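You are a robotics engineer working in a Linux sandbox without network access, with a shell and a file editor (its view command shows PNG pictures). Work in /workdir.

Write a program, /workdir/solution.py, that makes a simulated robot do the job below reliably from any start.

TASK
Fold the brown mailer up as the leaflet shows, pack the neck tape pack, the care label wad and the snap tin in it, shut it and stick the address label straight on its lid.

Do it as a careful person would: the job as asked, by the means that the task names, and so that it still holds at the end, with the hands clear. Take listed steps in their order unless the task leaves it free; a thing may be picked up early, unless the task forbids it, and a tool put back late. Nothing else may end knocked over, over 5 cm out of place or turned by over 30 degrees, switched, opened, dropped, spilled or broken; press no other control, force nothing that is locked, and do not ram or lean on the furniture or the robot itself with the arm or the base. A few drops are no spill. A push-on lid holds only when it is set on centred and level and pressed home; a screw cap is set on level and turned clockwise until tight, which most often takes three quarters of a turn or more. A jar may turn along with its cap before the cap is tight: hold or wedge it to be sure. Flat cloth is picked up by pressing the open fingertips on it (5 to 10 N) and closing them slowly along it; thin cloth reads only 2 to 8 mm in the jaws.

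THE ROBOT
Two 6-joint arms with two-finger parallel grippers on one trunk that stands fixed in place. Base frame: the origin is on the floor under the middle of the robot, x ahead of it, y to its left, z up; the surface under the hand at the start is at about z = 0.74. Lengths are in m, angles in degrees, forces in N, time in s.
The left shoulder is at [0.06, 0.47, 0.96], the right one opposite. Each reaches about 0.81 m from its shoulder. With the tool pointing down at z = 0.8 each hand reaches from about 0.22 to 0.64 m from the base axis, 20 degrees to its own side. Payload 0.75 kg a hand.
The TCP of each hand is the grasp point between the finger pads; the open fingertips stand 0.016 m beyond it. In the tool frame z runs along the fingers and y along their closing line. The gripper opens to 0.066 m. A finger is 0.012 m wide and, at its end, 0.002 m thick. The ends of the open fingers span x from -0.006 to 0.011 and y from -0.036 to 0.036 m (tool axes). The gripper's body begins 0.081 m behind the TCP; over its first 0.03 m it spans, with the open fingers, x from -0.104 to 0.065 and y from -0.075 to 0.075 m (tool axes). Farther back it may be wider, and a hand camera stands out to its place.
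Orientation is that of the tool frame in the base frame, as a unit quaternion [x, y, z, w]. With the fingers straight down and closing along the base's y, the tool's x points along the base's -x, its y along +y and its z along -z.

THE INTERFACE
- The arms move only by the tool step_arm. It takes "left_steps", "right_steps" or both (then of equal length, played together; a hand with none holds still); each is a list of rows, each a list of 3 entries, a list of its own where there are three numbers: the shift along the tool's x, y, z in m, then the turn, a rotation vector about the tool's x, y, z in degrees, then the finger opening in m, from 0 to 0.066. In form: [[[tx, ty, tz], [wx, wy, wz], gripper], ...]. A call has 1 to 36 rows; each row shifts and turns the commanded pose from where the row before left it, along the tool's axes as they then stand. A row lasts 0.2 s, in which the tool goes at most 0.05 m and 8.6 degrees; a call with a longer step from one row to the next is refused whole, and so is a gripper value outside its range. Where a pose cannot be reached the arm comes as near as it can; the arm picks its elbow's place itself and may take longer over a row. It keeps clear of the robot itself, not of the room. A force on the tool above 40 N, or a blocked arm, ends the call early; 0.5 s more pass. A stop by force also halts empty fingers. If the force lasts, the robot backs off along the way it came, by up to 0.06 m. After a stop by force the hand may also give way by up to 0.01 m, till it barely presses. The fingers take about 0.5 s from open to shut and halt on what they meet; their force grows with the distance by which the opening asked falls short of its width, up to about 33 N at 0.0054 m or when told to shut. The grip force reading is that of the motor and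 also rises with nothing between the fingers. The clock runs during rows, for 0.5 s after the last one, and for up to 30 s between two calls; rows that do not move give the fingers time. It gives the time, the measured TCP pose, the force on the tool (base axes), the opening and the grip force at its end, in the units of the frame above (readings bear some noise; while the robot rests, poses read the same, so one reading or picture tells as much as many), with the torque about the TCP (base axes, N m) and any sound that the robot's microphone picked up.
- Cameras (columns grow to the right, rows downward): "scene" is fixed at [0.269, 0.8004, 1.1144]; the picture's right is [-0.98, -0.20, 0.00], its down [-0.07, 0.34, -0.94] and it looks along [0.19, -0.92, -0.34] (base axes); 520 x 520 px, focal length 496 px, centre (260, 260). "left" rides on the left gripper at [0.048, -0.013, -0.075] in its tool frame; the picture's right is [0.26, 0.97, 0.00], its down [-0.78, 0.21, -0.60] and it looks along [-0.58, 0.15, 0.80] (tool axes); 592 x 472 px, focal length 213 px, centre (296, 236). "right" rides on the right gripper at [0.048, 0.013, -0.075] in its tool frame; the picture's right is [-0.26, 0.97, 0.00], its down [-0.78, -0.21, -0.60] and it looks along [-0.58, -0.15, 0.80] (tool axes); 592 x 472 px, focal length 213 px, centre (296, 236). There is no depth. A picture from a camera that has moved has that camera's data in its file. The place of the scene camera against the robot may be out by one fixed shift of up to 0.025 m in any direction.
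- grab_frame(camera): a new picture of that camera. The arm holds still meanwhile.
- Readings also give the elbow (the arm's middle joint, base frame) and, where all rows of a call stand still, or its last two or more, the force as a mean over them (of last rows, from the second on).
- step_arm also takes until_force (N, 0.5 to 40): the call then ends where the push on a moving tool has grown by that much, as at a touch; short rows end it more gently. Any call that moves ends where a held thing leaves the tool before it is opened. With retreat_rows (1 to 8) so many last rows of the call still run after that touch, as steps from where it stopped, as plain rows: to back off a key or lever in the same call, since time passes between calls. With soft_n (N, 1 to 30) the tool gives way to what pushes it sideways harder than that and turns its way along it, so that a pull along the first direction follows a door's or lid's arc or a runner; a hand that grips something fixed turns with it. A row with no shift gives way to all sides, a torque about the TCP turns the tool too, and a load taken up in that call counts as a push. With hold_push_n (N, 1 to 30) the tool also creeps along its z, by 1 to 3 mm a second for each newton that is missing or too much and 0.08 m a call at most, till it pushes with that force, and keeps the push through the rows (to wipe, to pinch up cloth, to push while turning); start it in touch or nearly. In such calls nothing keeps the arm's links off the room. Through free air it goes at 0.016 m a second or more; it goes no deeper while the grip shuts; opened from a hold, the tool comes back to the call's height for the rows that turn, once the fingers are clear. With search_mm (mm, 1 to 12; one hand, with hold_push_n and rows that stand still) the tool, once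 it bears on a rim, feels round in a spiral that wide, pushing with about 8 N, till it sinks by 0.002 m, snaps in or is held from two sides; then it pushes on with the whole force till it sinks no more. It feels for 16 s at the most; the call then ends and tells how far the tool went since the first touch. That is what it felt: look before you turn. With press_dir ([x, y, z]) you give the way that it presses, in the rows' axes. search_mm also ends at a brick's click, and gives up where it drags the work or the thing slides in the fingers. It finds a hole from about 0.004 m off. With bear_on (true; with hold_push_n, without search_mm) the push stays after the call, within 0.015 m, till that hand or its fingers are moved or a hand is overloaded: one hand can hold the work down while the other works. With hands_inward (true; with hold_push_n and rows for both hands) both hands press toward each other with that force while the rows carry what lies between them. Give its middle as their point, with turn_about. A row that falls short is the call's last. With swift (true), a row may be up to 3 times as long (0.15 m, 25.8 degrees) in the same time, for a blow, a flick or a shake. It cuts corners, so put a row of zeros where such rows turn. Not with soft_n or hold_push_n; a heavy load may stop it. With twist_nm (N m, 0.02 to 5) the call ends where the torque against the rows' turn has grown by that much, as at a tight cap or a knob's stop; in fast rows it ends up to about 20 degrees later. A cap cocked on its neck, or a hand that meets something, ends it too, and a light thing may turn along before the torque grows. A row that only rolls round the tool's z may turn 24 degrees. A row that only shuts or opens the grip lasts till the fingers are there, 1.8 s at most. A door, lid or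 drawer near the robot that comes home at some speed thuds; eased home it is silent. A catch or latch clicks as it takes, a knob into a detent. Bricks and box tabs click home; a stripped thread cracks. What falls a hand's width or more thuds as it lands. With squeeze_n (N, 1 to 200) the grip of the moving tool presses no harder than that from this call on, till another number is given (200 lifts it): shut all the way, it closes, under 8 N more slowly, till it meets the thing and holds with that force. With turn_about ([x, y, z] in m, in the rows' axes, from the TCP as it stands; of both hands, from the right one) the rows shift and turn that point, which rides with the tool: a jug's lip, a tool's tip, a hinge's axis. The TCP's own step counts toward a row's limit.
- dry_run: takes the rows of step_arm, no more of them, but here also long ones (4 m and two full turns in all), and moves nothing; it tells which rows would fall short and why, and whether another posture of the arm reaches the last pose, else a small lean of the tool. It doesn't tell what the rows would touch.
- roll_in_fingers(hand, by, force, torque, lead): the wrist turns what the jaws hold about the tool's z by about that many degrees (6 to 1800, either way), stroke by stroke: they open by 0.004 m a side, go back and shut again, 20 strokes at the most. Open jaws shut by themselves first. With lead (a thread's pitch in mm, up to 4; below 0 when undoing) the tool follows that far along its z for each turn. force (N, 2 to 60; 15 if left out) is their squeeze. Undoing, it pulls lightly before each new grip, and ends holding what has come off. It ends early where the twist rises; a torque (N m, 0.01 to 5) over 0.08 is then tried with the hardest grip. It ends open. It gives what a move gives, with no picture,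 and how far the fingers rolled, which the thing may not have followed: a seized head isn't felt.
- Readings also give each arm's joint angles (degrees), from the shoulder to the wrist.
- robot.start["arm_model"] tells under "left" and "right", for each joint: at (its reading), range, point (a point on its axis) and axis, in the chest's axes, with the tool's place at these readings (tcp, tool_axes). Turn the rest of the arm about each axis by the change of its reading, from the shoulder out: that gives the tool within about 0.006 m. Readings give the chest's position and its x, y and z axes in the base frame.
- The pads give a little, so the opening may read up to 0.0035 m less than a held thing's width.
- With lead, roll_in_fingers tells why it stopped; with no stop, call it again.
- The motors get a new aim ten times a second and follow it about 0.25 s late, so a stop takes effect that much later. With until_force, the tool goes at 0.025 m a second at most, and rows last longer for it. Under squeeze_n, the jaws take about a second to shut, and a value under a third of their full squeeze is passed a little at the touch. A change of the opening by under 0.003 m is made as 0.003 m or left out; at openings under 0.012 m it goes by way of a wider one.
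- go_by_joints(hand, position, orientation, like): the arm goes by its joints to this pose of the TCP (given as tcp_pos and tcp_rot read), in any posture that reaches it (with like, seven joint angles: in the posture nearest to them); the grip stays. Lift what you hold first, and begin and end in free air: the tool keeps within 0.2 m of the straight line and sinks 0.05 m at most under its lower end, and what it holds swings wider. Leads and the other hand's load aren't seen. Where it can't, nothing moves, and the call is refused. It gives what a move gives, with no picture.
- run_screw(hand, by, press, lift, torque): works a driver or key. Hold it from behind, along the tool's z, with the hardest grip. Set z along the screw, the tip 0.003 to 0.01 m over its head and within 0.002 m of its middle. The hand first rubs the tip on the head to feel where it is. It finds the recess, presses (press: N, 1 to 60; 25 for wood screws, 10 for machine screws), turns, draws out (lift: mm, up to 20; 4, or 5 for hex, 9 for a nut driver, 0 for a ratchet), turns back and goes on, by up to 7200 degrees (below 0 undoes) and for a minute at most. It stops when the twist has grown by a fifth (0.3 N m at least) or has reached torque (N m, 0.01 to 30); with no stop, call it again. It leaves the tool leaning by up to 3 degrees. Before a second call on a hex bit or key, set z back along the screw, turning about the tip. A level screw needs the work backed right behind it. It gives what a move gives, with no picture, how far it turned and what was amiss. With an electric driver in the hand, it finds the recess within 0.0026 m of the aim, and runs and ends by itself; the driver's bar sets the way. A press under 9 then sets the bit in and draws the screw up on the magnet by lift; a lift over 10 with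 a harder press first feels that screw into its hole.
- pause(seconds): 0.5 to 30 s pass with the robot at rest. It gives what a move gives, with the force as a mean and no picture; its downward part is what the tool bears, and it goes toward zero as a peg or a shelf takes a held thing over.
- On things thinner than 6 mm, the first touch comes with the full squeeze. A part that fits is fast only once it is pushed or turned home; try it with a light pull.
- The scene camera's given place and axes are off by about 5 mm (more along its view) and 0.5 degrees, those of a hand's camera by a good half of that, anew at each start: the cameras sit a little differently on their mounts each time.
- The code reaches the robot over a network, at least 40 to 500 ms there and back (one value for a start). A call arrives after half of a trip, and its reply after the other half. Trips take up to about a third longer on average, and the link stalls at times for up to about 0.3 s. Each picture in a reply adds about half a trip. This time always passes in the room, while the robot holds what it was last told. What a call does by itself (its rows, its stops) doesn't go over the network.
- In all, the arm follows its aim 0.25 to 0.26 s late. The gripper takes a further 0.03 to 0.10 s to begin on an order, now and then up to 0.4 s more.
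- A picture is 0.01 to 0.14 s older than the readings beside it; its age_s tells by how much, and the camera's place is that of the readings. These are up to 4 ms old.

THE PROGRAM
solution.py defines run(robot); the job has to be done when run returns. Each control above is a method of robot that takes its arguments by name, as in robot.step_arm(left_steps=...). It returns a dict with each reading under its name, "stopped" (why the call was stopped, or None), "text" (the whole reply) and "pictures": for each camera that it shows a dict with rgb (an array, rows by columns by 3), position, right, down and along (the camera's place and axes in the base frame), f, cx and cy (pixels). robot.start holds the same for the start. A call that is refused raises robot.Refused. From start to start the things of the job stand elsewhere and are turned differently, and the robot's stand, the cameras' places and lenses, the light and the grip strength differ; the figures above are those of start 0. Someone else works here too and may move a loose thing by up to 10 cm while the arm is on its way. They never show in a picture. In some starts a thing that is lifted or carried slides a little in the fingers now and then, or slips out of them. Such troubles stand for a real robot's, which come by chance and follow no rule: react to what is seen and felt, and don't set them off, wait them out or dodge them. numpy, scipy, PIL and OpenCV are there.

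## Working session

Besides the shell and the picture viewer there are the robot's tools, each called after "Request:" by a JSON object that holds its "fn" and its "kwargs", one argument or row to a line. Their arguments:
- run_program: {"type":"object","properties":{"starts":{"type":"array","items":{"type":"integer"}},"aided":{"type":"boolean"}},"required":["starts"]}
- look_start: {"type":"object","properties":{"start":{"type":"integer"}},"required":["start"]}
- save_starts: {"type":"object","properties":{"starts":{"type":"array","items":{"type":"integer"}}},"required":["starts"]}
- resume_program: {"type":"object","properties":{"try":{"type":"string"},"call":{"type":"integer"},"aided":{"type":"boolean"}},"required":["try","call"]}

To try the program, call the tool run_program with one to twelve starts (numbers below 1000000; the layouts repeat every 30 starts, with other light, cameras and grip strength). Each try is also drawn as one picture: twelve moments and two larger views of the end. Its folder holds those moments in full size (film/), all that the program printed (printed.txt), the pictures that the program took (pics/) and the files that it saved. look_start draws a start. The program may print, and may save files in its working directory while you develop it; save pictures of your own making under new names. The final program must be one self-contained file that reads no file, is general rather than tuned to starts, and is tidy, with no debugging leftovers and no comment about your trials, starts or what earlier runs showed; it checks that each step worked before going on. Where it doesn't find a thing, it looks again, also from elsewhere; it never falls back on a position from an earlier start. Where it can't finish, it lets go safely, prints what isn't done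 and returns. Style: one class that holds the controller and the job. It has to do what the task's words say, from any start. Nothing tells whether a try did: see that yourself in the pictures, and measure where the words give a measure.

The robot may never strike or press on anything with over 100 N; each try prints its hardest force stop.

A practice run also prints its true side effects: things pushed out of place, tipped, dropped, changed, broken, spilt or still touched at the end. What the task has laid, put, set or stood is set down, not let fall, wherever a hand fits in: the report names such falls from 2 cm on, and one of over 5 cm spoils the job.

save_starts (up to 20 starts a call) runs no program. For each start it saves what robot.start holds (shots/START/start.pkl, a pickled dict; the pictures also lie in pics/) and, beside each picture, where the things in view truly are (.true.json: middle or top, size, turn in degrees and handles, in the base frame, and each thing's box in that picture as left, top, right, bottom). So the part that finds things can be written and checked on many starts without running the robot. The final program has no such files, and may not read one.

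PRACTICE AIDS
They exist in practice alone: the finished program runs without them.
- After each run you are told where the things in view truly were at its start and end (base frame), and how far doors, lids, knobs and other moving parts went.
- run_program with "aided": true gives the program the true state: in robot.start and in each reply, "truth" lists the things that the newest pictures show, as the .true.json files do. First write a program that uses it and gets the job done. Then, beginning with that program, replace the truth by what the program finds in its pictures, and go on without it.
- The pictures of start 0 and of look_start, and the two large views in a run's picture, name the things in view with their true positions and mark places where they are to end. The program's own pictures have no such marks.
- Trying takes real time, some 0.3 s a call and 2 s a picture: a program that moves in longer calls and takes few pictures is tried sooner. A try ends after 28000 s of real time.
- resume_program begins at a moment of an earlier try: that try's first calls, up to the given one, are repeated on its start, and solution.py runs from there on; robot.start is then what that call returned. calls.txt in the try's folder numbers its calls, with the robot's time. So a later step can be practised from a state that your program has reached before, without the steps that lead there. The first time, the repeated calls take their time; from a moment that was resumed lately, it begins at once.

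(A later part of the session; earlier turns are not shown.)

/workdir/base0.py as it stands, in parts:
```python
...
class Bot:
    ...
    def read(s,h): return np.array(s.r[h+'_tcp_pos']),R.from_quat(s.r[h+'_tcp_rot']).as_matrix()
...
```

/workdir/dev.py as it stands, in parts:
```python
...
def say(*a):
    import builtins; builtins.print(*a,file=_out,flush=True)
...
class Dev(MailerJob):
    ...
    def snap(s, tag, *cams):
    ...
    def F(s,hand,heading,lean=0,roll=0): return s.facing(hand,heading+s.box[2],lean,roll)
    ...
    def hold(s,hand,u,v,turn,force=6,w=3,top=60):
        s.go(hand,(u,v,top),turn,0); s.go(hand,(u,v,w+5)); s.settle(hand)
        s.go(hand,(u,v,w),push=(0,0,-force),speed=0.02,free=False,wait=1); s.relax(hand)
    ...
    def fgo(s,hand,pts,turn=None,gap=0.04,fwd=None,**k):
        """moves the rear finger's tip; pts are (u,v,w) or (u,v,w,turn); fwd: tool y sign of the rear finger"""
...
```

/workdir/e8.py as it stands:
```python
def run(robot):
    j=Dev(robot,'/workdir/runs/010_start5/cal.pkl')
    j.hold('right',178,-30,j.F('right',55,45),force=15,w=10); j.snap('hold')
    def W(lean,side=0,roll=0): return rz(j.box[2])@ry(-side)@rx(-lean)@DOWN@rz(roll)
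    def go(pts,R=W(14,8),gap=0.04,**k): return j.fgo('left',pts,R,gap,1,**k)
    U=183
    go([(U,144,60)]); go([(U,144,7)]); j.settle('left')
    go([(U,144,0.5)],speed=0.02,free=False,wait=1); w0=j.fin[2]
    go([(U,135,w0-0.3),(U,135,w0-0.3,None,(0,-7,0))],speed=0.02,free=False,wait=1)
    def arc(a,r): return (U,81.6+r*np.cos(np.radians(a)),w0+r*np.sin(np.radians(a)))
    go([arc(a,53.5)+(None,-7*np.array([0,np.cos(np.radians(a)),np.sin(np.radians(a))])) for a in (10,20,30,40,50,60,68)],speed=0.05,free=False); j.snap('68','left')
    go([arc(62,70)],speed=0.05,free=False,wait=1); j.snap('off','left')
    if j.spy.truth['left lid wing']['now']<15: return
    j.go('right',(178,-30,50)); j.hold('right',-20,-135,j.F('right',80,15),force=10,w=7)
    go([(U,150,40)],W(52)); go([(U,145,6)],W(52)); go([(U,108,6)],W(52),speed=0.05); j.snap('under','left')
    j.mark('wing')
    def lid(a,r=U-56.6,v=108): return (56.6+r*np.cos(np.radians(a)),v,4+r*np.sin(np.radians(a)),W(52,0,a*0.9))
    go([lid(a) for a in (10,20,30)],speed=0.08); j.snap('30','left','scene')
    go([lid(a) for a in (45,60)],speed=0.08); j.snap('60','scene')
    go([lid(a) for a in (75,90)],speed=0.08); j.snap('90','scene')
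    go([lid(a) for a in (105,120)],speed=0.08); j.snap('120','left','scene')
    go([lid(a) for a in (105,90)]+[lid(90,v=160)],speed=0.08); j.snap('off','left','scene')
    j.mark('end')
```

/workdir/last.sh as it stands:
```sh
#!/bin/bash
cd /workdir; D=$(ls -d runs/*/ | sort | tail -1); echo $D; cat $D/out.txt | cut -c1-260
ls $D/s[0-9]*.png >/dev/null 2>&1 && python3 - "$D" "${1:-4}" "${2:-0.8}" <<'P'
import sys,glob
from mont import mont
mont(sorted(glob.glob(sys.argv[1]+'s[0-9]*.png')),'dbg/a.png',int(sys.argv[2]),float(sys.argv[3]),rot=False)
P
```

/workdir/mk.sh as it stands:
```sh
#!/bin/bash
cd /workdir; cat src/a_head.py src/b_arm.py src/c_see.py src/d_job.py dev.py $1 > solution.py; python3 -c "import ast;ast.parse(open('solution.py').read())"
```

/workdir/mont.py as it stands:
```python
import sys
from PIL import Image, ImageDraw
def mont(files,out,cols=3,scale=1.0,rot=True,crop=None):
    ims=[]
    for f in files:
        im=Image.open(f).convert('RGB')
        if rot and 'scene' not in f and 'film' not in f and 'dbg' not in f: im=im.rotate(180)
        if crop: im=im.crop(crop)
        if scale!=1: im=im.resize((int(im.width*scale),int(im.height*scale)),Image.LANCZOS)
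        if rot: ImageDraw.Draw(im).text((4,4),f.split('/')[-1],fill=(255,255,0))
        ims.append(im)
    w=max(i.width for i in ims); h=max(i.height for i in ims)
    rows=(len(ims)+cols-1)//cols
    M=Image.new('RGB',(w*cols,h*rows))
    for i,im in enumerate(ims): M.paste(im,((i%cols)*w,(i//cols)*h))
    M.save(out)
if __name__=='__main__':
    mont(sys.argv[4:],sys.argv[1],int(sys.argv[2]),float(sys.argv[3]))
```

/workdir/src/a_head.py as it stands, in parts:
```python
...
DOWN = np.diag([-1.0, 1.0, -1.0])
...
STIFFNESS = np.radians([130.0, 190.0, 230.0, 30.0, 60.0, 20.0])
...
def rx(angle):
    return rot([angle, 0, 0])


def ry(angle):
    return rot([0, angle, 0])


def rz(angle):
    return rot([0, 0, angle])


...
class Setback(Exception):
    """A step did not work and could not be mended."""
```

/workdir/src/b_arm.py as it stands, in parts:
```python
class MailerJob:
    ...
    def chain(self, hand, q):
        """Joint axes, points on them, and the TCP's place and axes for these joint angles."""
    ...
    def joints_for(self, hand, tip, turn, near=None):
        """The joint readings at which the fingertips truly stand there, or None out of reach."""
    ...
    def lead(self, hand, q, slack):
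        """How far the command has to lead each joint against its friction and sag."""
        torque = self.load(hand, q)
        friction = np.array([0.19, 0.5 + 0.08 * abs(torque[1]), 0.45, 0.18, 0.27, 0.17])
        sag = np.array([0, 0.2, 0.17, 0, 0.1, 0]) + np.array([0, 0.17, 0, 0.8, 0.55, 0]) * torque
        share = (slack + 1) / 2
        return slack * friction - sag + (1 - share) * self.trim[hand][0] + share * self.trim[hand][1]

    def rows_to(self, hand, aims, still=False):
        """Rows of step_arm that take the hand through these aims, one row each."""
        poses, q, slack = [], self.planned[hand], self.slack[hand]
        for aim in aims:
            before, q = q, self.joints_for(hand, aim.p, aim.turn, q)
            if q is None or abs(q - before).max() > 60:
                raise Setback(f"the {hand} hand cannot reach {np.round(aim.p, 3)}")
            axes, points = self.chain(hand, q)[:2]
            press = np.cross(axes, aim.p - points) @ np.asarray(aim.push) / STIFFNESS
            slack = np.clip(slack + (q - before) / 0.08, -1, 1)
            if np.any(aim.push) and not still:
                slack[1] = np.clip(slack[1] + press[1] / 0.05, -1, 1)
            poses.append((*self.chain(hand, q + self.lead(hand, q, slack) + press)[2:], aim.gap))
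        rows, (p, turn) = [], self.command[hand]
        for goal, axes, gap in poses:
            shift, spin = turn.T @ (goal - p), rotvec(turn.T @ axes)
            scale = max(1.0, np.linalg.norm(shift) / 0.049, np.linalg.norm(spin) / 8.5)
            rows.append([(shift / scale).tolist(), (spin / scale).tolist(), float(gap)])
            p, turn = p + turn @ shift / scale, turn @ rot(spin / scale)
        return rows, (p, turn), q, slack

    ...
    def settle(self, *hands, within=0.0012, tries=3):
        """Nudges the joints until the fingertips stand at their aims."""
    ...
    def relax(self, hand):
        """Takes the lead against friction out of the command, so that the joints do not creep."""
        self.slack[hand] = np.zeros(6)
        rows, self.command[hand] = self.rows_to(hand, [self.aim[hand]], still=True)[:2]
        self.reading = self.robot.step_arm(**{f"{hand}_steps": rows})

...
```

Request:
{"fn": "resume_program", "kwargs": {
  "try": "010_start5",
  "call": 37,
  "aided": true
}}

```text
start 5: the program ran to its end; ended at 80 s after 13 calls; force stops 0; side effects: tp box lid is still touched; picture: runs/021_start5/film.png
truly, at the start (base frame, m): brown mailer middle [0.35, 0.013, 0.741], turned -90.0 degrees; neck tape pack middle [0.432, 0.344, 0.756], turned 131.0 degrees; brown mailer inside top [0.354, 0.013, 0.743], turned -90.0 degrees; care label wad middle [0.531, 0.441, 0.757], turned 138.0 degrees; snap tin middle [0.48, 0.397, 0.757], turned 134.0 degrees; address label middle [0.355, -0.283, 0.816], turned -94.0 degrees; brown mailer front wall middle [0.263, 0.013, 0.741], turned to 0.0 degrees (shut 90.0, open 0.0); brown mailer right front ear middle [0.263, -0.102, 0.741], turned to -0.0 degrees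 (shut 90.0, open 0.0); trim board middle [0.481, 0.392, 0.744], turned 134.0 degrees; brown mailer right outer wall middle [0.35, -0.112, 0.741], turned to -0.0 degrees (shut 90.0, open 0.0); brown mailer left front ear middle [0.264, 0.128, 0.741], turned to -0.0 degrees (shut 90.0, open 0.0); brown mailer right wall top middle [0.35, -0.147, 0.741], turned to 0.0 degrees (shut 90.0, open 0.0); brown mailer back wall middle [0.439, 0.013, 0.741], turned to -0.0 degrees (shut 90.0, open 0.0); brown mailer left outer wall middle [0.351, 0.138, 0.741], turned to -0.0 degrees (shut 90.0, open 0.0); brown mailer right back ear middle [0.437, -0.102, 0.741], turned to 0.0 degrees (shut 90.0, open 0.0); brown mailer right inner wall middle [0.35, -0.181, 0.741], turned to 0.0 degrees (shut 90.0, open 0.0)
truly, at the end (base frame, m): brown mailer middle [0.35, 0.013, 0.742], turned -90.0 degrees; neck tape pack middle [0.432, 0.344, 0.756], turned 131.0 degrees; brown mailer inside top [0.354, 0.013, 0.743], turned -90.0 degrees; care label wad middle [0.531, 0.441, 0.757], turned 138.0 degrees; snap tin middle [0.48, 0.397, 0.757], turned 134.0 degrees; address label middle [0.355, -0.283, 0.816], turned -94.0 degrees; brown mailer lid middle [0.525, 0.012, 0.741], turned to 0.0 degrees (shut 90.0, open 0.0); brown mailer right lid wing middle [0.525, -0.093, 0.742], turned to 0.1 degrees (shut 90.0, open 0.0); brown mailer left lid wing middle [0.525, 0.117, 0.741], turned to 0.0 degrees (shut 90.0, open 0.0); brown mailer back wall middle [0.438, 0.013, 0.741], turned to -0.0 degrees (shut 90.0, open 0.0); brown mailer tuck flap middle [0.607, 0.012, 0.742], turned to 0.0 degrees (shut 90.0, open 0.0); brown mailer right back ear middle [0.437, -0.102, 0.742], turned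 to 0.0 degrees (shut 90.0, open 0.0); brown mailer left back ear middle [0.437, 0.128, 0.742], turned to 0.0 degrees (shut 90.0, open 0.0); brown mailer right outer wall middle [0.35, -0.112, 0.742], turned to 0.0 degrees (shut 90.0, open 0.0); brown mailer left outer wall middle [0.351, 0.138, 0.742], turned to -0.0 degrees (shut 90.0, open 0.0); brown mailer left wall top middle [0.351, 0.173, 0.742], turned to -0.0 degrees (shut 90.0, open 0.0)
truly, parts that move: brown mailer front wall turns from 90 (shut) to 0 (open) degrees: 0 at the start, 0 to 0 on the way, 0 at the end; brown mailer right front ear turns from 90 (shut) to 0 (open) degrees: -0 at the start, -0 to -0 on the way, -0 at the end; brown mailer right outer wall turns from 90 (shut) to 0 (open) degrees: -0 at the start, -0 to -0 on the way, 0 at the end; brown mailer left front ear turns from 90 (shut) to 0 (open) degrees: -0 at the start, -0 to -0 on the way, -0 at the end; brown mailer right wall top turns from 90 (shut) to 0 (open) degrees: 0 at the start, 0 to 0 on the way, 0 at the end; brown mailer back wall turns from 90 (shut) to 0 (open) degrees: -0 at the start, -0 to -0 on the way, -0 at the end; brown mailer left outer wall turns from 90 (shut) to 0 (open) degrees: -0 at the start, -0 to -0 on the way, -0 at the end; brown mailer right back ear turns from 90 (shut) to 0 (open) degrees: 0 at the start, 0 to 0 on the way, 0 at the end
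```

```bash
cd /workdir && ./last.sh 5 0.65
```

```text
runs/021_start5/
[42] hold box [0.35, 0.013, 0.742] 0 t0  | r[178.6 -30.3  11.5] F[ 5  6 15]
    finger [183.4 144.9  58.4] [-9.5  5.7  1.2]
    finger [182.5 143.6   7.3] [ 3.  -1.8  3.2]
    finger [181.9 143.9   2.6] [-3.8  3.   8.7]
    finger [177.7 117.8   8.7] [ 1.8 -0.2 -2.8]
    finger [174.6 100.3  38.9] [-10.6   8.    0.7]
[48] 68 box [0.35, 0.013, 0.742] 0 t0  | l[173.9  80.8  43.5] F[-11   8   1] r[178.4 -30.6  11.7] F[ 4  3 14]
    finger [182.4 115.   62.9] [11.5 -7.3 -2.4]
[50] off box [0.35, 0.013, 0.742] 0 t0  | l[181.8  95.6  67.7] F[12 -7 -2] r[178.4 -30.6  11.8] F[ 4  2 14]
```

View /workdir/dbg/a.png

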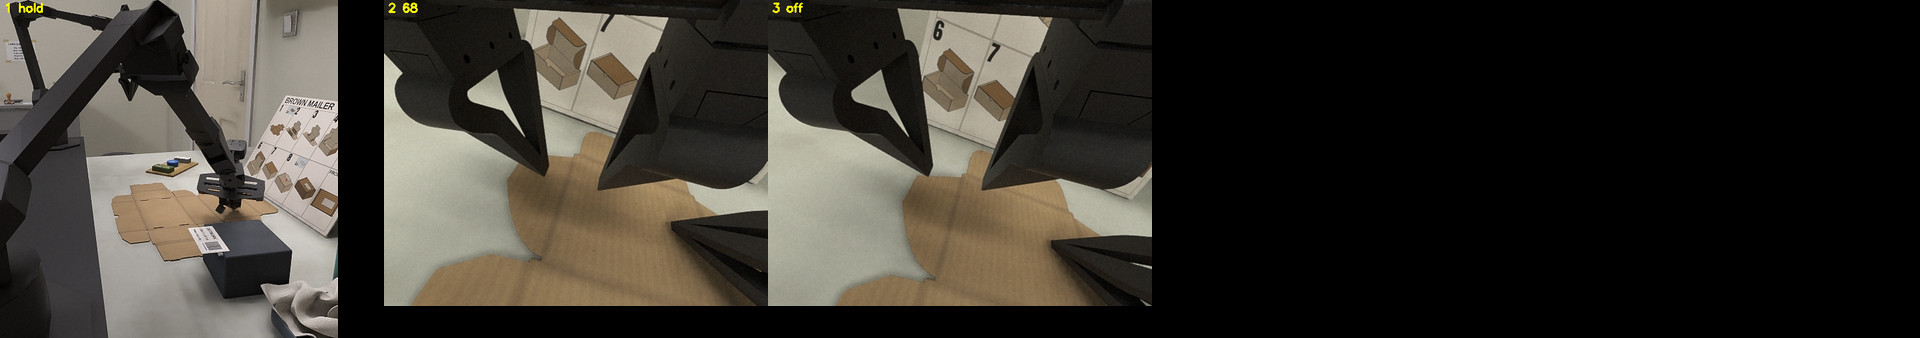

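```bash
cd /workdir && python3 - <<'P'
s=open('src/b_arm.py').read()
a=s.index("    def rows_to("); b=s.index("        rows, (p, turn) = [], self.command[hand]")
s=s[:a]+'''    def give(self, hand, q, aim):
        """How far the command has to lie beyond each joint for the fingertips to push as the aim asks."""
        axes, points = self.chain(hand, q)[:2]
        return np.cross(axes, aim.p - points) @ np.asarray(aim.push) / STIFFNESS

    def rows_to(self, hand, aims):
        """Rows of step_arm that take the hand through these aims, one row each."""
        poses, q, slack = [], self.planned[hand], self.slack[hand]
        wanted = q + self.give(hand, q, self.aim[hand])
        for aim in aims:
            before, q = q, self.joints_for(hand, aim.p, aim.turn, q)
            if q is None or abs(q - before).max() > 60:
                raise Setback(f"the {hand} hand cannot reach {np.round(aim.p, 3)}")
            before, wanted = wanted, q + self.give(hand, q, aim)
            slack = np.clip(slack + (wanted - before) / 0.08, -1, 1)
            poses.append((*self.chain(hand, wanted + self.lead(hand, q, slack))[2:], aim.gap))
'''+s[b:]
s=s.replace(", still=True","")
open('src/b_arm.py','w').write(s)
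s=open('e8.py').read()
s=s.replace("go([(U,144,0.5)],","go([(U,144,1.5),(U,144,1.5,None,(0,0,-3))],")
s=s.replace("go([(U,135,w0-0.3),(U,135,w0-0.3,None,(0,-7,0))],","go([(U,136,w0,None,(0,0,-3)),(U,135,w0,None,(0,-7,-3))],")
s=s.replace("go([arc(a,53.5)+","go([(U,135,w0,None,(0,-7,0))]+[arc(a,53.5)+")
open('e8.py','w').write(s)
P
./mk.sh e8.py
```

```text
(no output)
```

Request:
{"fn": "resume_program", "kwargs": {
  "try": "010_start5",
  "call": 37,
  "aided": true
}}

```text
start 5: the program ran to its end; ended at 81 s after 13 calls; force stops 0; side effects: tp box lid is still touched; picture: runs/022_start5/film.png
truly, at the start (base frame, m): brown mailer middle [0.35, 0.013, 0.741], turned -90.0 degrees; neck tape pack middle [0.432, 0.344, 0.756], turned 131.0 degrees; brown mailer inside top [0.354, 0.013, 0.743], turned -90.0 degrees; care label wad middle [0.531, 0.441, 0.757], turned 138.0 degrees; snap tin middle [0.48, 0.397, 0.757], turned 134.0 degrees; address label middle [0.355, -0.283, 0.816], turned -94.0 degrees; brown mailer front wall middle [0.263, 0.013, 0.741], turned to 0.0 degrees (shut 90.0, open 0.0); brown mailer right front ear middle [0.263, -0.102, 0.741], turned to -0.0 degrees (shut 90.0, open 0.0); trim board middle [0.481, 0.392, 0.744], turned 134.0 degrees; brown mailer right outer wall middle [0.35, -0.112, 0.741], turned to -0.0 degrees (shut 90.0, open 0.0); brown mailer left front ear middle [0.264, 0.128, 0.741], turned to -0.0 degrees (shut 90.0, open 0.0); brown mailer right wall top middle [0.35, -0.147, 0.741], turned to 0.0 degrees (shut 90.0, open 0.0); brown mailer back wall middle [0.439, 0.013, 0.741], turned to -0.0 degrees (shut 90.0, open 0.0); brown mailer left outer wall middle [0.351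, 0.138, 0.741], turned to -0.0 degrees (shut 90.0, open 0.0); brown mailer right back ear middle [0.437, -0.102, 0.741], turned to 0.0 degrees (shut 90.0, open 0.0); brown mailer right inner wall middle [0.35, -0.181, 0.741], turned to 0.0 degrees (shut 90.0, open 0.0)
truly, at the end (base frame, m): brown mailer middle [0.35, 0.013, 0.742], turned -91.0 degrees; neck tape pack middle [0.432, 0.344, 0.756], turned 131.0 degrees; brown mailer inside top [0.354, 0.013, 0.743], turned -91.0 degrees; care label wad middle [0.531, 0.441, 0.757], turned 138.0 degrees; snap tin middle [0.48, 0.397, 0.757], turned 134.0 degrees; address label middle [0.355, -0.283, 0.816], turned -94.0 degrees; brown mailer lid middle [0.525, 0.011, 0.741], turned to 0.0 degrees (shut 90.0, open 0.0); brown mailer right lid wing middle [0.524, -0.094, 0.742], turned to 0.1 degrees (shut 90.0, open 0.0); brown mailer left lid wing middle [0.526, 0.116, 0.741], turned to 0.0 degrees (shut 90.0, open 0.0); brown mailer back wall middle [0.439, 0.012, 0.742], turned to -0.0 degrees (shut 90.0, open 0.0); brown mailer tuck flap middle [0.608, 0.01, 0.741], turned to 0.0 degrees (shut 90.0, open 0.0); brown mailer right back ear middle [0.436, -0.103, 0.742], turned to 0.0 degrees (shut 90.0, open 0.0); brown mailer left back ear middle [0.438, 0.127, 0.742], turned to 0.0 degrees (shut 90.0, open 0.0); brown mailer right outer wall middle [0.349, -0.112, 0.742], turned to 0.0 degrees (shut 90.0, open 0.0); brown mailer left outer wall middle [0.352, 0.138, 0.742], turned to 0.0 degrees (shut 90.0, open 0.0); brown mailer left wall top middle [0.352, 0.173, 0.742], turned to -0.0 degrees (shut 90.0, open 0.0)
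truly, parts that move: brown mailer front wall turns from 90 (shut) to 0 (open) degrees: 0 at the start, 0 to 0 on the way, 0 at the end; brown mailer right front ear turns from 90 (shut) to 0 (open) degrees: -0 at the start, -0 to -0 on the way, -0 at the end; brown mailer right outer wall turns from 90 (shut) to 0 (open) degrees: -0 at the start, -0 to -0 on the way, 0 at the end; brown mailer left front ear turns from 90 (shut) to 0 (open) degrees: -0 at the start, -0 to -0 on the way, -0 at the end; brown mailer right wall top turns from 90 (shut) to 0 (open) degrees: 0 at the start, 0 to 0 on the way, 0 at the end; brown mailer back wall turns from 90 (shut) to 0 (open) degrees: -0 at the start, -0 to -0 on the way, -0 at the end; brown mailer left outer wall turns from 90 (shut) to 0 (open) degrees: -0 at the start, -0 to -0 on the way, 0 at the end; brown mailer right back ear turns from 90 (shut) to 0 (open) degrees: 0 at the start, 0 to 0 on the way, 0 at the end
```

```bash
cd /workdir && ./last.sh 5 0.65
```

```text
runs/022_start5/
[42] hold box [0.35, 0.013, 0.742] 0 t0  | r[178.  -30.9  11.5] F[ 5  6 15]
    finger [183.3 144.9  58.5] [-8.9  5.   1.5]
    finger [182.6 144.    7. ] [ 3.2 -1.8  2.9]
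    finger [181.7 144.3   2.3] [-4.5  2.7  9.6]
    finger [182.1 132.5   4.7] [-10.4  14.8   0.9]
    finger [175.3 101.1  37.9] [-11.6   8.    1.4]
[48] 68 box [0.35, 0.013, 0.742] -1 t0  | l[174.7  81.6  42.5] F[-12   8   1] r[178.1 -31.4  11.7] F[ 1  1 17]
    finger [184.7 115.7  62.3] [11.1 -8.2 -3.2]
[50] off box [0.35, 0.013, 0.742] -1 t0  | l[184.   96.3  67. ] F[11 -8 -3] r[178.1 -31.4  11.8] F[ 2  0 17]
```

View /workdir/dbg/a.png

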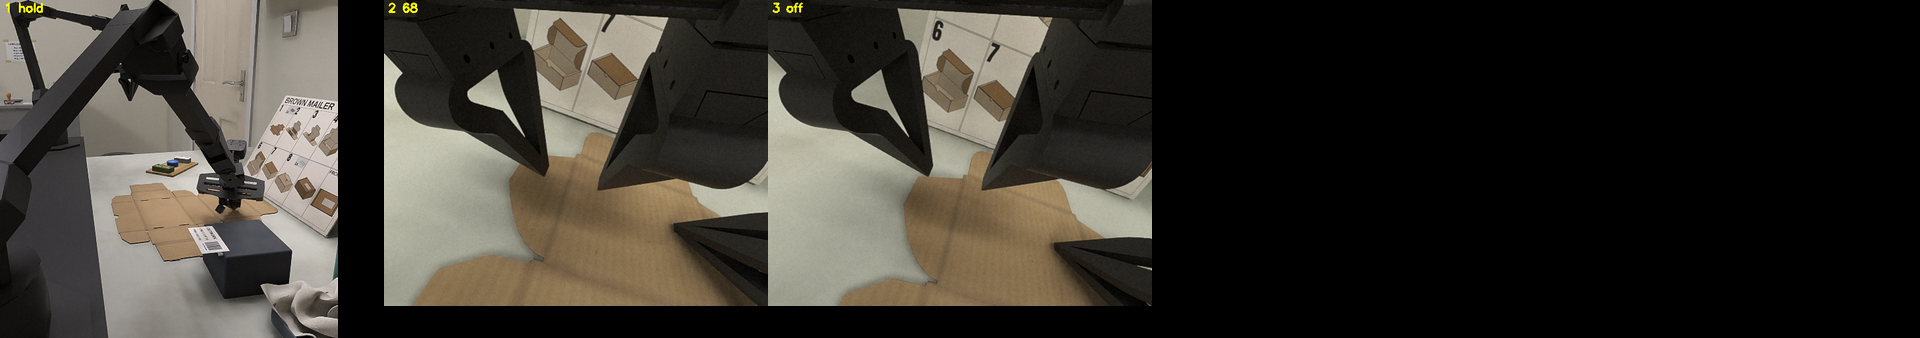

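```bash
cd /workdir && cat > e9.py <<'P'
def run(robot):
    j=Dev(robot,'/workdir/runs/010_start5/cal.pkl')
    j.hold('right',178,-30,j.F('right',55,45),force=15,w=10)
    def W(lean,side=0,roll=0): return rz(j.box[2])@ry(-side)@rx(-lean)@DOWN@rz(roll)
    U=183
    for name,lean,side,D,H,H2 in (('A',14,8,8,7,7),('B',14,8,3,0,7),('C',14,8,10,12,12),('D',14,0,8,7,7),('E',7,8,8,7,7),('F',14,25,8,7,7)):
        say(name); R=W(lean,side)
        def go(pts,**k): return j.fgo('left',pts,R,0.04,1,**k)
        w0=0.8+8*np.sin(np.radians(side))
        go([(U,141,30),(U,141,w0+5)]); j.settle('left')
        go([(U,141,w0),(U,141,w0,None,(0,0,-D))],speed=0.02,free=False,wait=1); w0=j.fin[2]
        go([(U,135,w0,None,(0,-H,-D))],speed=0.02,free=False,wait=1)
        def arc(a,h,d=0): return (U,81.6+53.5*np.cos(np.radians(a)),w0+53.5*np.sin(np.radians(a)),None,-h*np.array([0,np.cos(np.radians(a)),np.sin(np.radians(a))])-(0,0,d))
        go([arc(0,H,D*.6),arc(0,H,D*.3),arc(0,H),arc(3,H)],speed=0.05,free=False); j.snap(name+'3','left')
        go([arc(10,H2),arc(20,H2)],speed=0.05,free=False); j.snap(name+'20','left')
        go([(U,150,25)])
P
./mk.sh e9.py
```

```text
(no output)
```

Request:
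{"fn": "resume_program", "kwargs": {
  "try": "010_start5",
  "call": 37,
  "aided": true
}}

```text
start 5: the program ran to its end; ended at 146 s after 73 calls; force stops 0; side effects: tp box lid is still touched; picture: runs/023_start5/film.png
truly, at the start (base frame, m): brown mailer middle [0.35, 0.013, 0.741], turned -90.0 degrees; neck tape pack middle [0.432, 0.344, 0.756], turned 131.0 degrees; brown mailer inside top [0.354, 0.013, 0.743], turned -90.0 degrees; care label wad middle [0.531, 0.441, 0.757], turned 138.0 degrees; snap tin middle [0.48, 0.397, 0.757], turned 134.0 degrees; address label middle [0.355, -0.283, 0.816], turned -94.0 degrees; brown mailer front wall middle [0.263, 0.013, 0.741], turned to 0.0 degrees (shut 90.0, open 0.0); brown mailer right front ear middle [0.263, -0.102, 0.741], turned to -0.0 degrees (shut 90.0, open 0.0); trim board middle [0.481, 0.392, 0.744], turned 134.0 degrees; brown mailer right outer wall middle [0.35, -0.112, 0.741], turned to -0.0 degrees (shut 90.0, open 0.0); brown mailer left front ear middle [0.264, 0.128, 0.741], turned to -0.0 degrees (shut 90.0, open 0.0); brown mailer right wall top middle [0.35, -0.147, 0.741], turned to 0.0 degrees (shut 90.0, open 0.0); brown mailer back wall middle [0.439, 0.013, 0.741], turned to -0.0 degrees (shut 90.0, open 0.0); brown mailer left outer wall middle [0.351, 0.138, 0.741], turned to -0.0 degrees (shut 90.0, open 0.0); brown mailer right back ear middle [0.437, -0.102, 0.741], turned to 0.0 degrees (shut 90.0, open 0.0); brown mailer right inner wall middle [0.35, -0.181, 0.741], turned to 0.0 degrees (shut 90.0, open 0.0)
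truly, at the end (base frame, m): brown mailer middle [0.353, 0.014, 0.742], turned -92.0 degrees; neck tape pack middle [0.432, 0.344, 0.756], turned 131.0 degrees; brown mailer inside top [0.357, 0.014, 0.743], turned -92.0 degrees; care label wad middle [0.531, 0.441, 0.757], turned 138.0 degrees; snap tin middle [0.48, 0.397, 0.757], turned 134.0 degrees; address label middle [0.355, -0.283, 0.816], turned -94.0 degrees; brown mailer lid middle [0.527, 0.01, 0.741], turned to 0.0 degrees (shut 90.0, open 0.0); brown mailer left lid wing middle [0.53, 0.115, 0.743], turned to 4.8 degrees (shut 90.0, open 0.0); brown mailer right lid wing middle [0.525, -0.096, 0.742], turned to 0.2 degrees (shut 90.0, open 0.0); brown mailer back wall middle [0.441, 0.012, 0.741], turned to -0.0 degrees (shut 90.0, open 0.0); brown mailer left back ear middle [0.443, 0.127, 0.742], turned to 0.0 degrees (shut 90.0, open 0.0); brown mailer tuck flap middle [0.61, 0.007, 0.742], turned to 0.0 degrees (shut 90.0, open 0.0); brown mailer right back ear middle [0.436, -0.103, 0.742], turned to 0.1 degrees (shut 90.0, open 0.0); brown mailer left outer wall middle [0.356, 0.139, 0.742], turned to 0.0 degrees (shut 90.0, open 0.0); brown mailer left wall top middle [0.357, 0.174, 0.742], turned to -0.0 degrees (shut 90.0, open 0.0); brown mailer left inner wall middle [0.358, 0.208, 0.742], turned to -0.0 degrees (shut 90.0, open 0.0)
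truly, parts that move: brown mailer front wall turns from 90 (shut) to 0 (open) degrees: 0 at the start, 0 to 0 on the way, 0 at the end; brown mailer right front ear turns from 90 (shut) to 0 (open) degrees: -0 at the start, -0 to -0 on the way, -0 at the end; brown mailer right outer wall turns from 90 (shut) to 0 (open) degrees: -0 at the start, -0 to -0 on the way, 0 at the end; brown mailer left front ear turns from 90 (shut) to 0 (open) degrees: -0 at the start, -0 to -0 on the way, -0 at the end; brown mailer right wall top turns from 90 (shut) to 0 (open) degrees: 0 at the start, 0 to 0 on the way, 0 at the end; brown mailer back wall turns from 90 (shut) to 0 (open) degrees: -0 at the start, -0 to -0 on the way, -0 at the end; brown mailer left outer wall turns from 90 (shut) to 0 (open) degrees: -0 at the start, -0 to -0 on the way, 0 at the end; brown mailer right back ear turns from 90 (shut) to 0 (open) degrees: 0 at the start, 0 to 0.1 on the way, 0.1 at the end
```

```bash
cd /workdir && ./last.sh 6 0.5 | sed 's/| l.*//'
```

```text
runs/023_start5/
A
    finger [181.9 144.    4.1] [-3.7  2.9  2.5]
    finger [183.  142.1   2.7] [ 7.4 -3.7 16. ]
    finger [182.  137.9   2.6] [-2.6 13.1 13. ]
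    finger [180.7 133.2   3.8] [ 3.3  7.8 -5.1]
[52] A3 box [0.351, 0.013, 0.742] 0 t0 lw=1 
    finger [180.7 131.4  16.6] [-0.9  7.6 -5.6]
[54] A20 box [0.351, 0.013, 0.742] 0 t0 lw=15 
    finger [183.  151.   24.7] [11.6 -6.4 -3.8]
B
    finger [179.2 144.1   2.9] [-6.6  5.1  3.4]
    finger [183.  141.5   2.6] [ 3.2 -3.9  7.5]
    finger [182.7 141.    2.2] [-12.   10.    7.7]
    finger [183.5 136.    5.6] [ 4.6 -2.8 -5.2]
[63] B3 box [0.351, 0.013, 0.742] 0 t0  
    finger [173.6 117.4  17.9] [-1.1  1.4 -5.1]
[65] B20 box [0.351, 0.013, 0.742] 0 t0  
    finger [183.4 150.1  26.1] [10.9 -6.7 -3.2]
C
    finger [177.8 142.2   7.3] [-4.9  3.   3.4]
    finger [183.8 142.1   2.5] [-2.2  0.4 16.2]
    finger [182.7 133.3   2.6] [-9.2 20.5 16.7]
    finger [185.2 130.6   6.3] [ 9.  10.5 -4.3]
[74] C3 box [0.352, 0.013, 0.742] -1 t0 lw=4 
    finger [185.2 129.5  16.9] [-0.4 13.7 -2.9]
[76] C20 box [0.352, 0.013, 0.742] -1 t0 lw=16 
    finger [185.7 146.5  31.1] [11.5 -6.  -4.2]
D
    finger [180.8 144.2   4.4] [-11.2   6.6   2.7]
    finger [182.4 141.8   1.3] [-0.3 -1.4 12.6]
    finger [182.2 136.9   1.2] [-11.1  16.2  15.8]
    finger [182.4 130.4   4.6] [ 0.8  8.1 -4.1]
[85] D3 box [0.353, 0.014, 0.742] -1 t0 lw=6 
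    finger [182.1 128.6  15.3] [ 2.8  7.  -4.2]
[87] D20 box [0.353, 0.014, 0.742] -1 t0 lw=18 
    finger [183.9 145.4  25.5] [13.7 -7.6 -2.7]
E
    finger [182.6 140.2   8.7] [ 3.6 -1.   2.8]
    finger [185.2 143.3   2.3] [ 1.9  0.  13.2]
    finger [183.3 137.4   2.4] [-6.6 15.6 12.2]
    finger [179.8 130.6   3.4] [-2.2  7.2 -5. ]
[96] E3 box [0.353, 0.014, 0.742] -1 t0 lw=5 
    finger [179.7 129.3  13.8] [-2.   8.3 -4.6]
[98] E20 box [0.353, 0.014, 0.742] -1 t0 lw=16 
    finger [183.1 145.   26.7] [11.  -8.3 -2.5]
F
    finger [185.9 140.6  10.4] [-0.1  0.7  2.6]
    finger [183.8 142.    4.8] [ 9.4 -6.3 15. ]
    finger [182.5 134.3   5. ] [-7.  14.6 12.9]
    finger [181.8 131.    7.3] [ 3.   3.  -5.9]
[107] F3 box [0.353, 0.014, 0.742] -2 t0 lw=6 
    finger [181.7 128.2  20.6] [-0.9  6.7 -4.4]
[109] F20 box [0.353, 0.014, 0.742] -2 t0 lw=21 
    finger [183.6 149.   27.9] [ 9.3 -6.5 -4.1]
```

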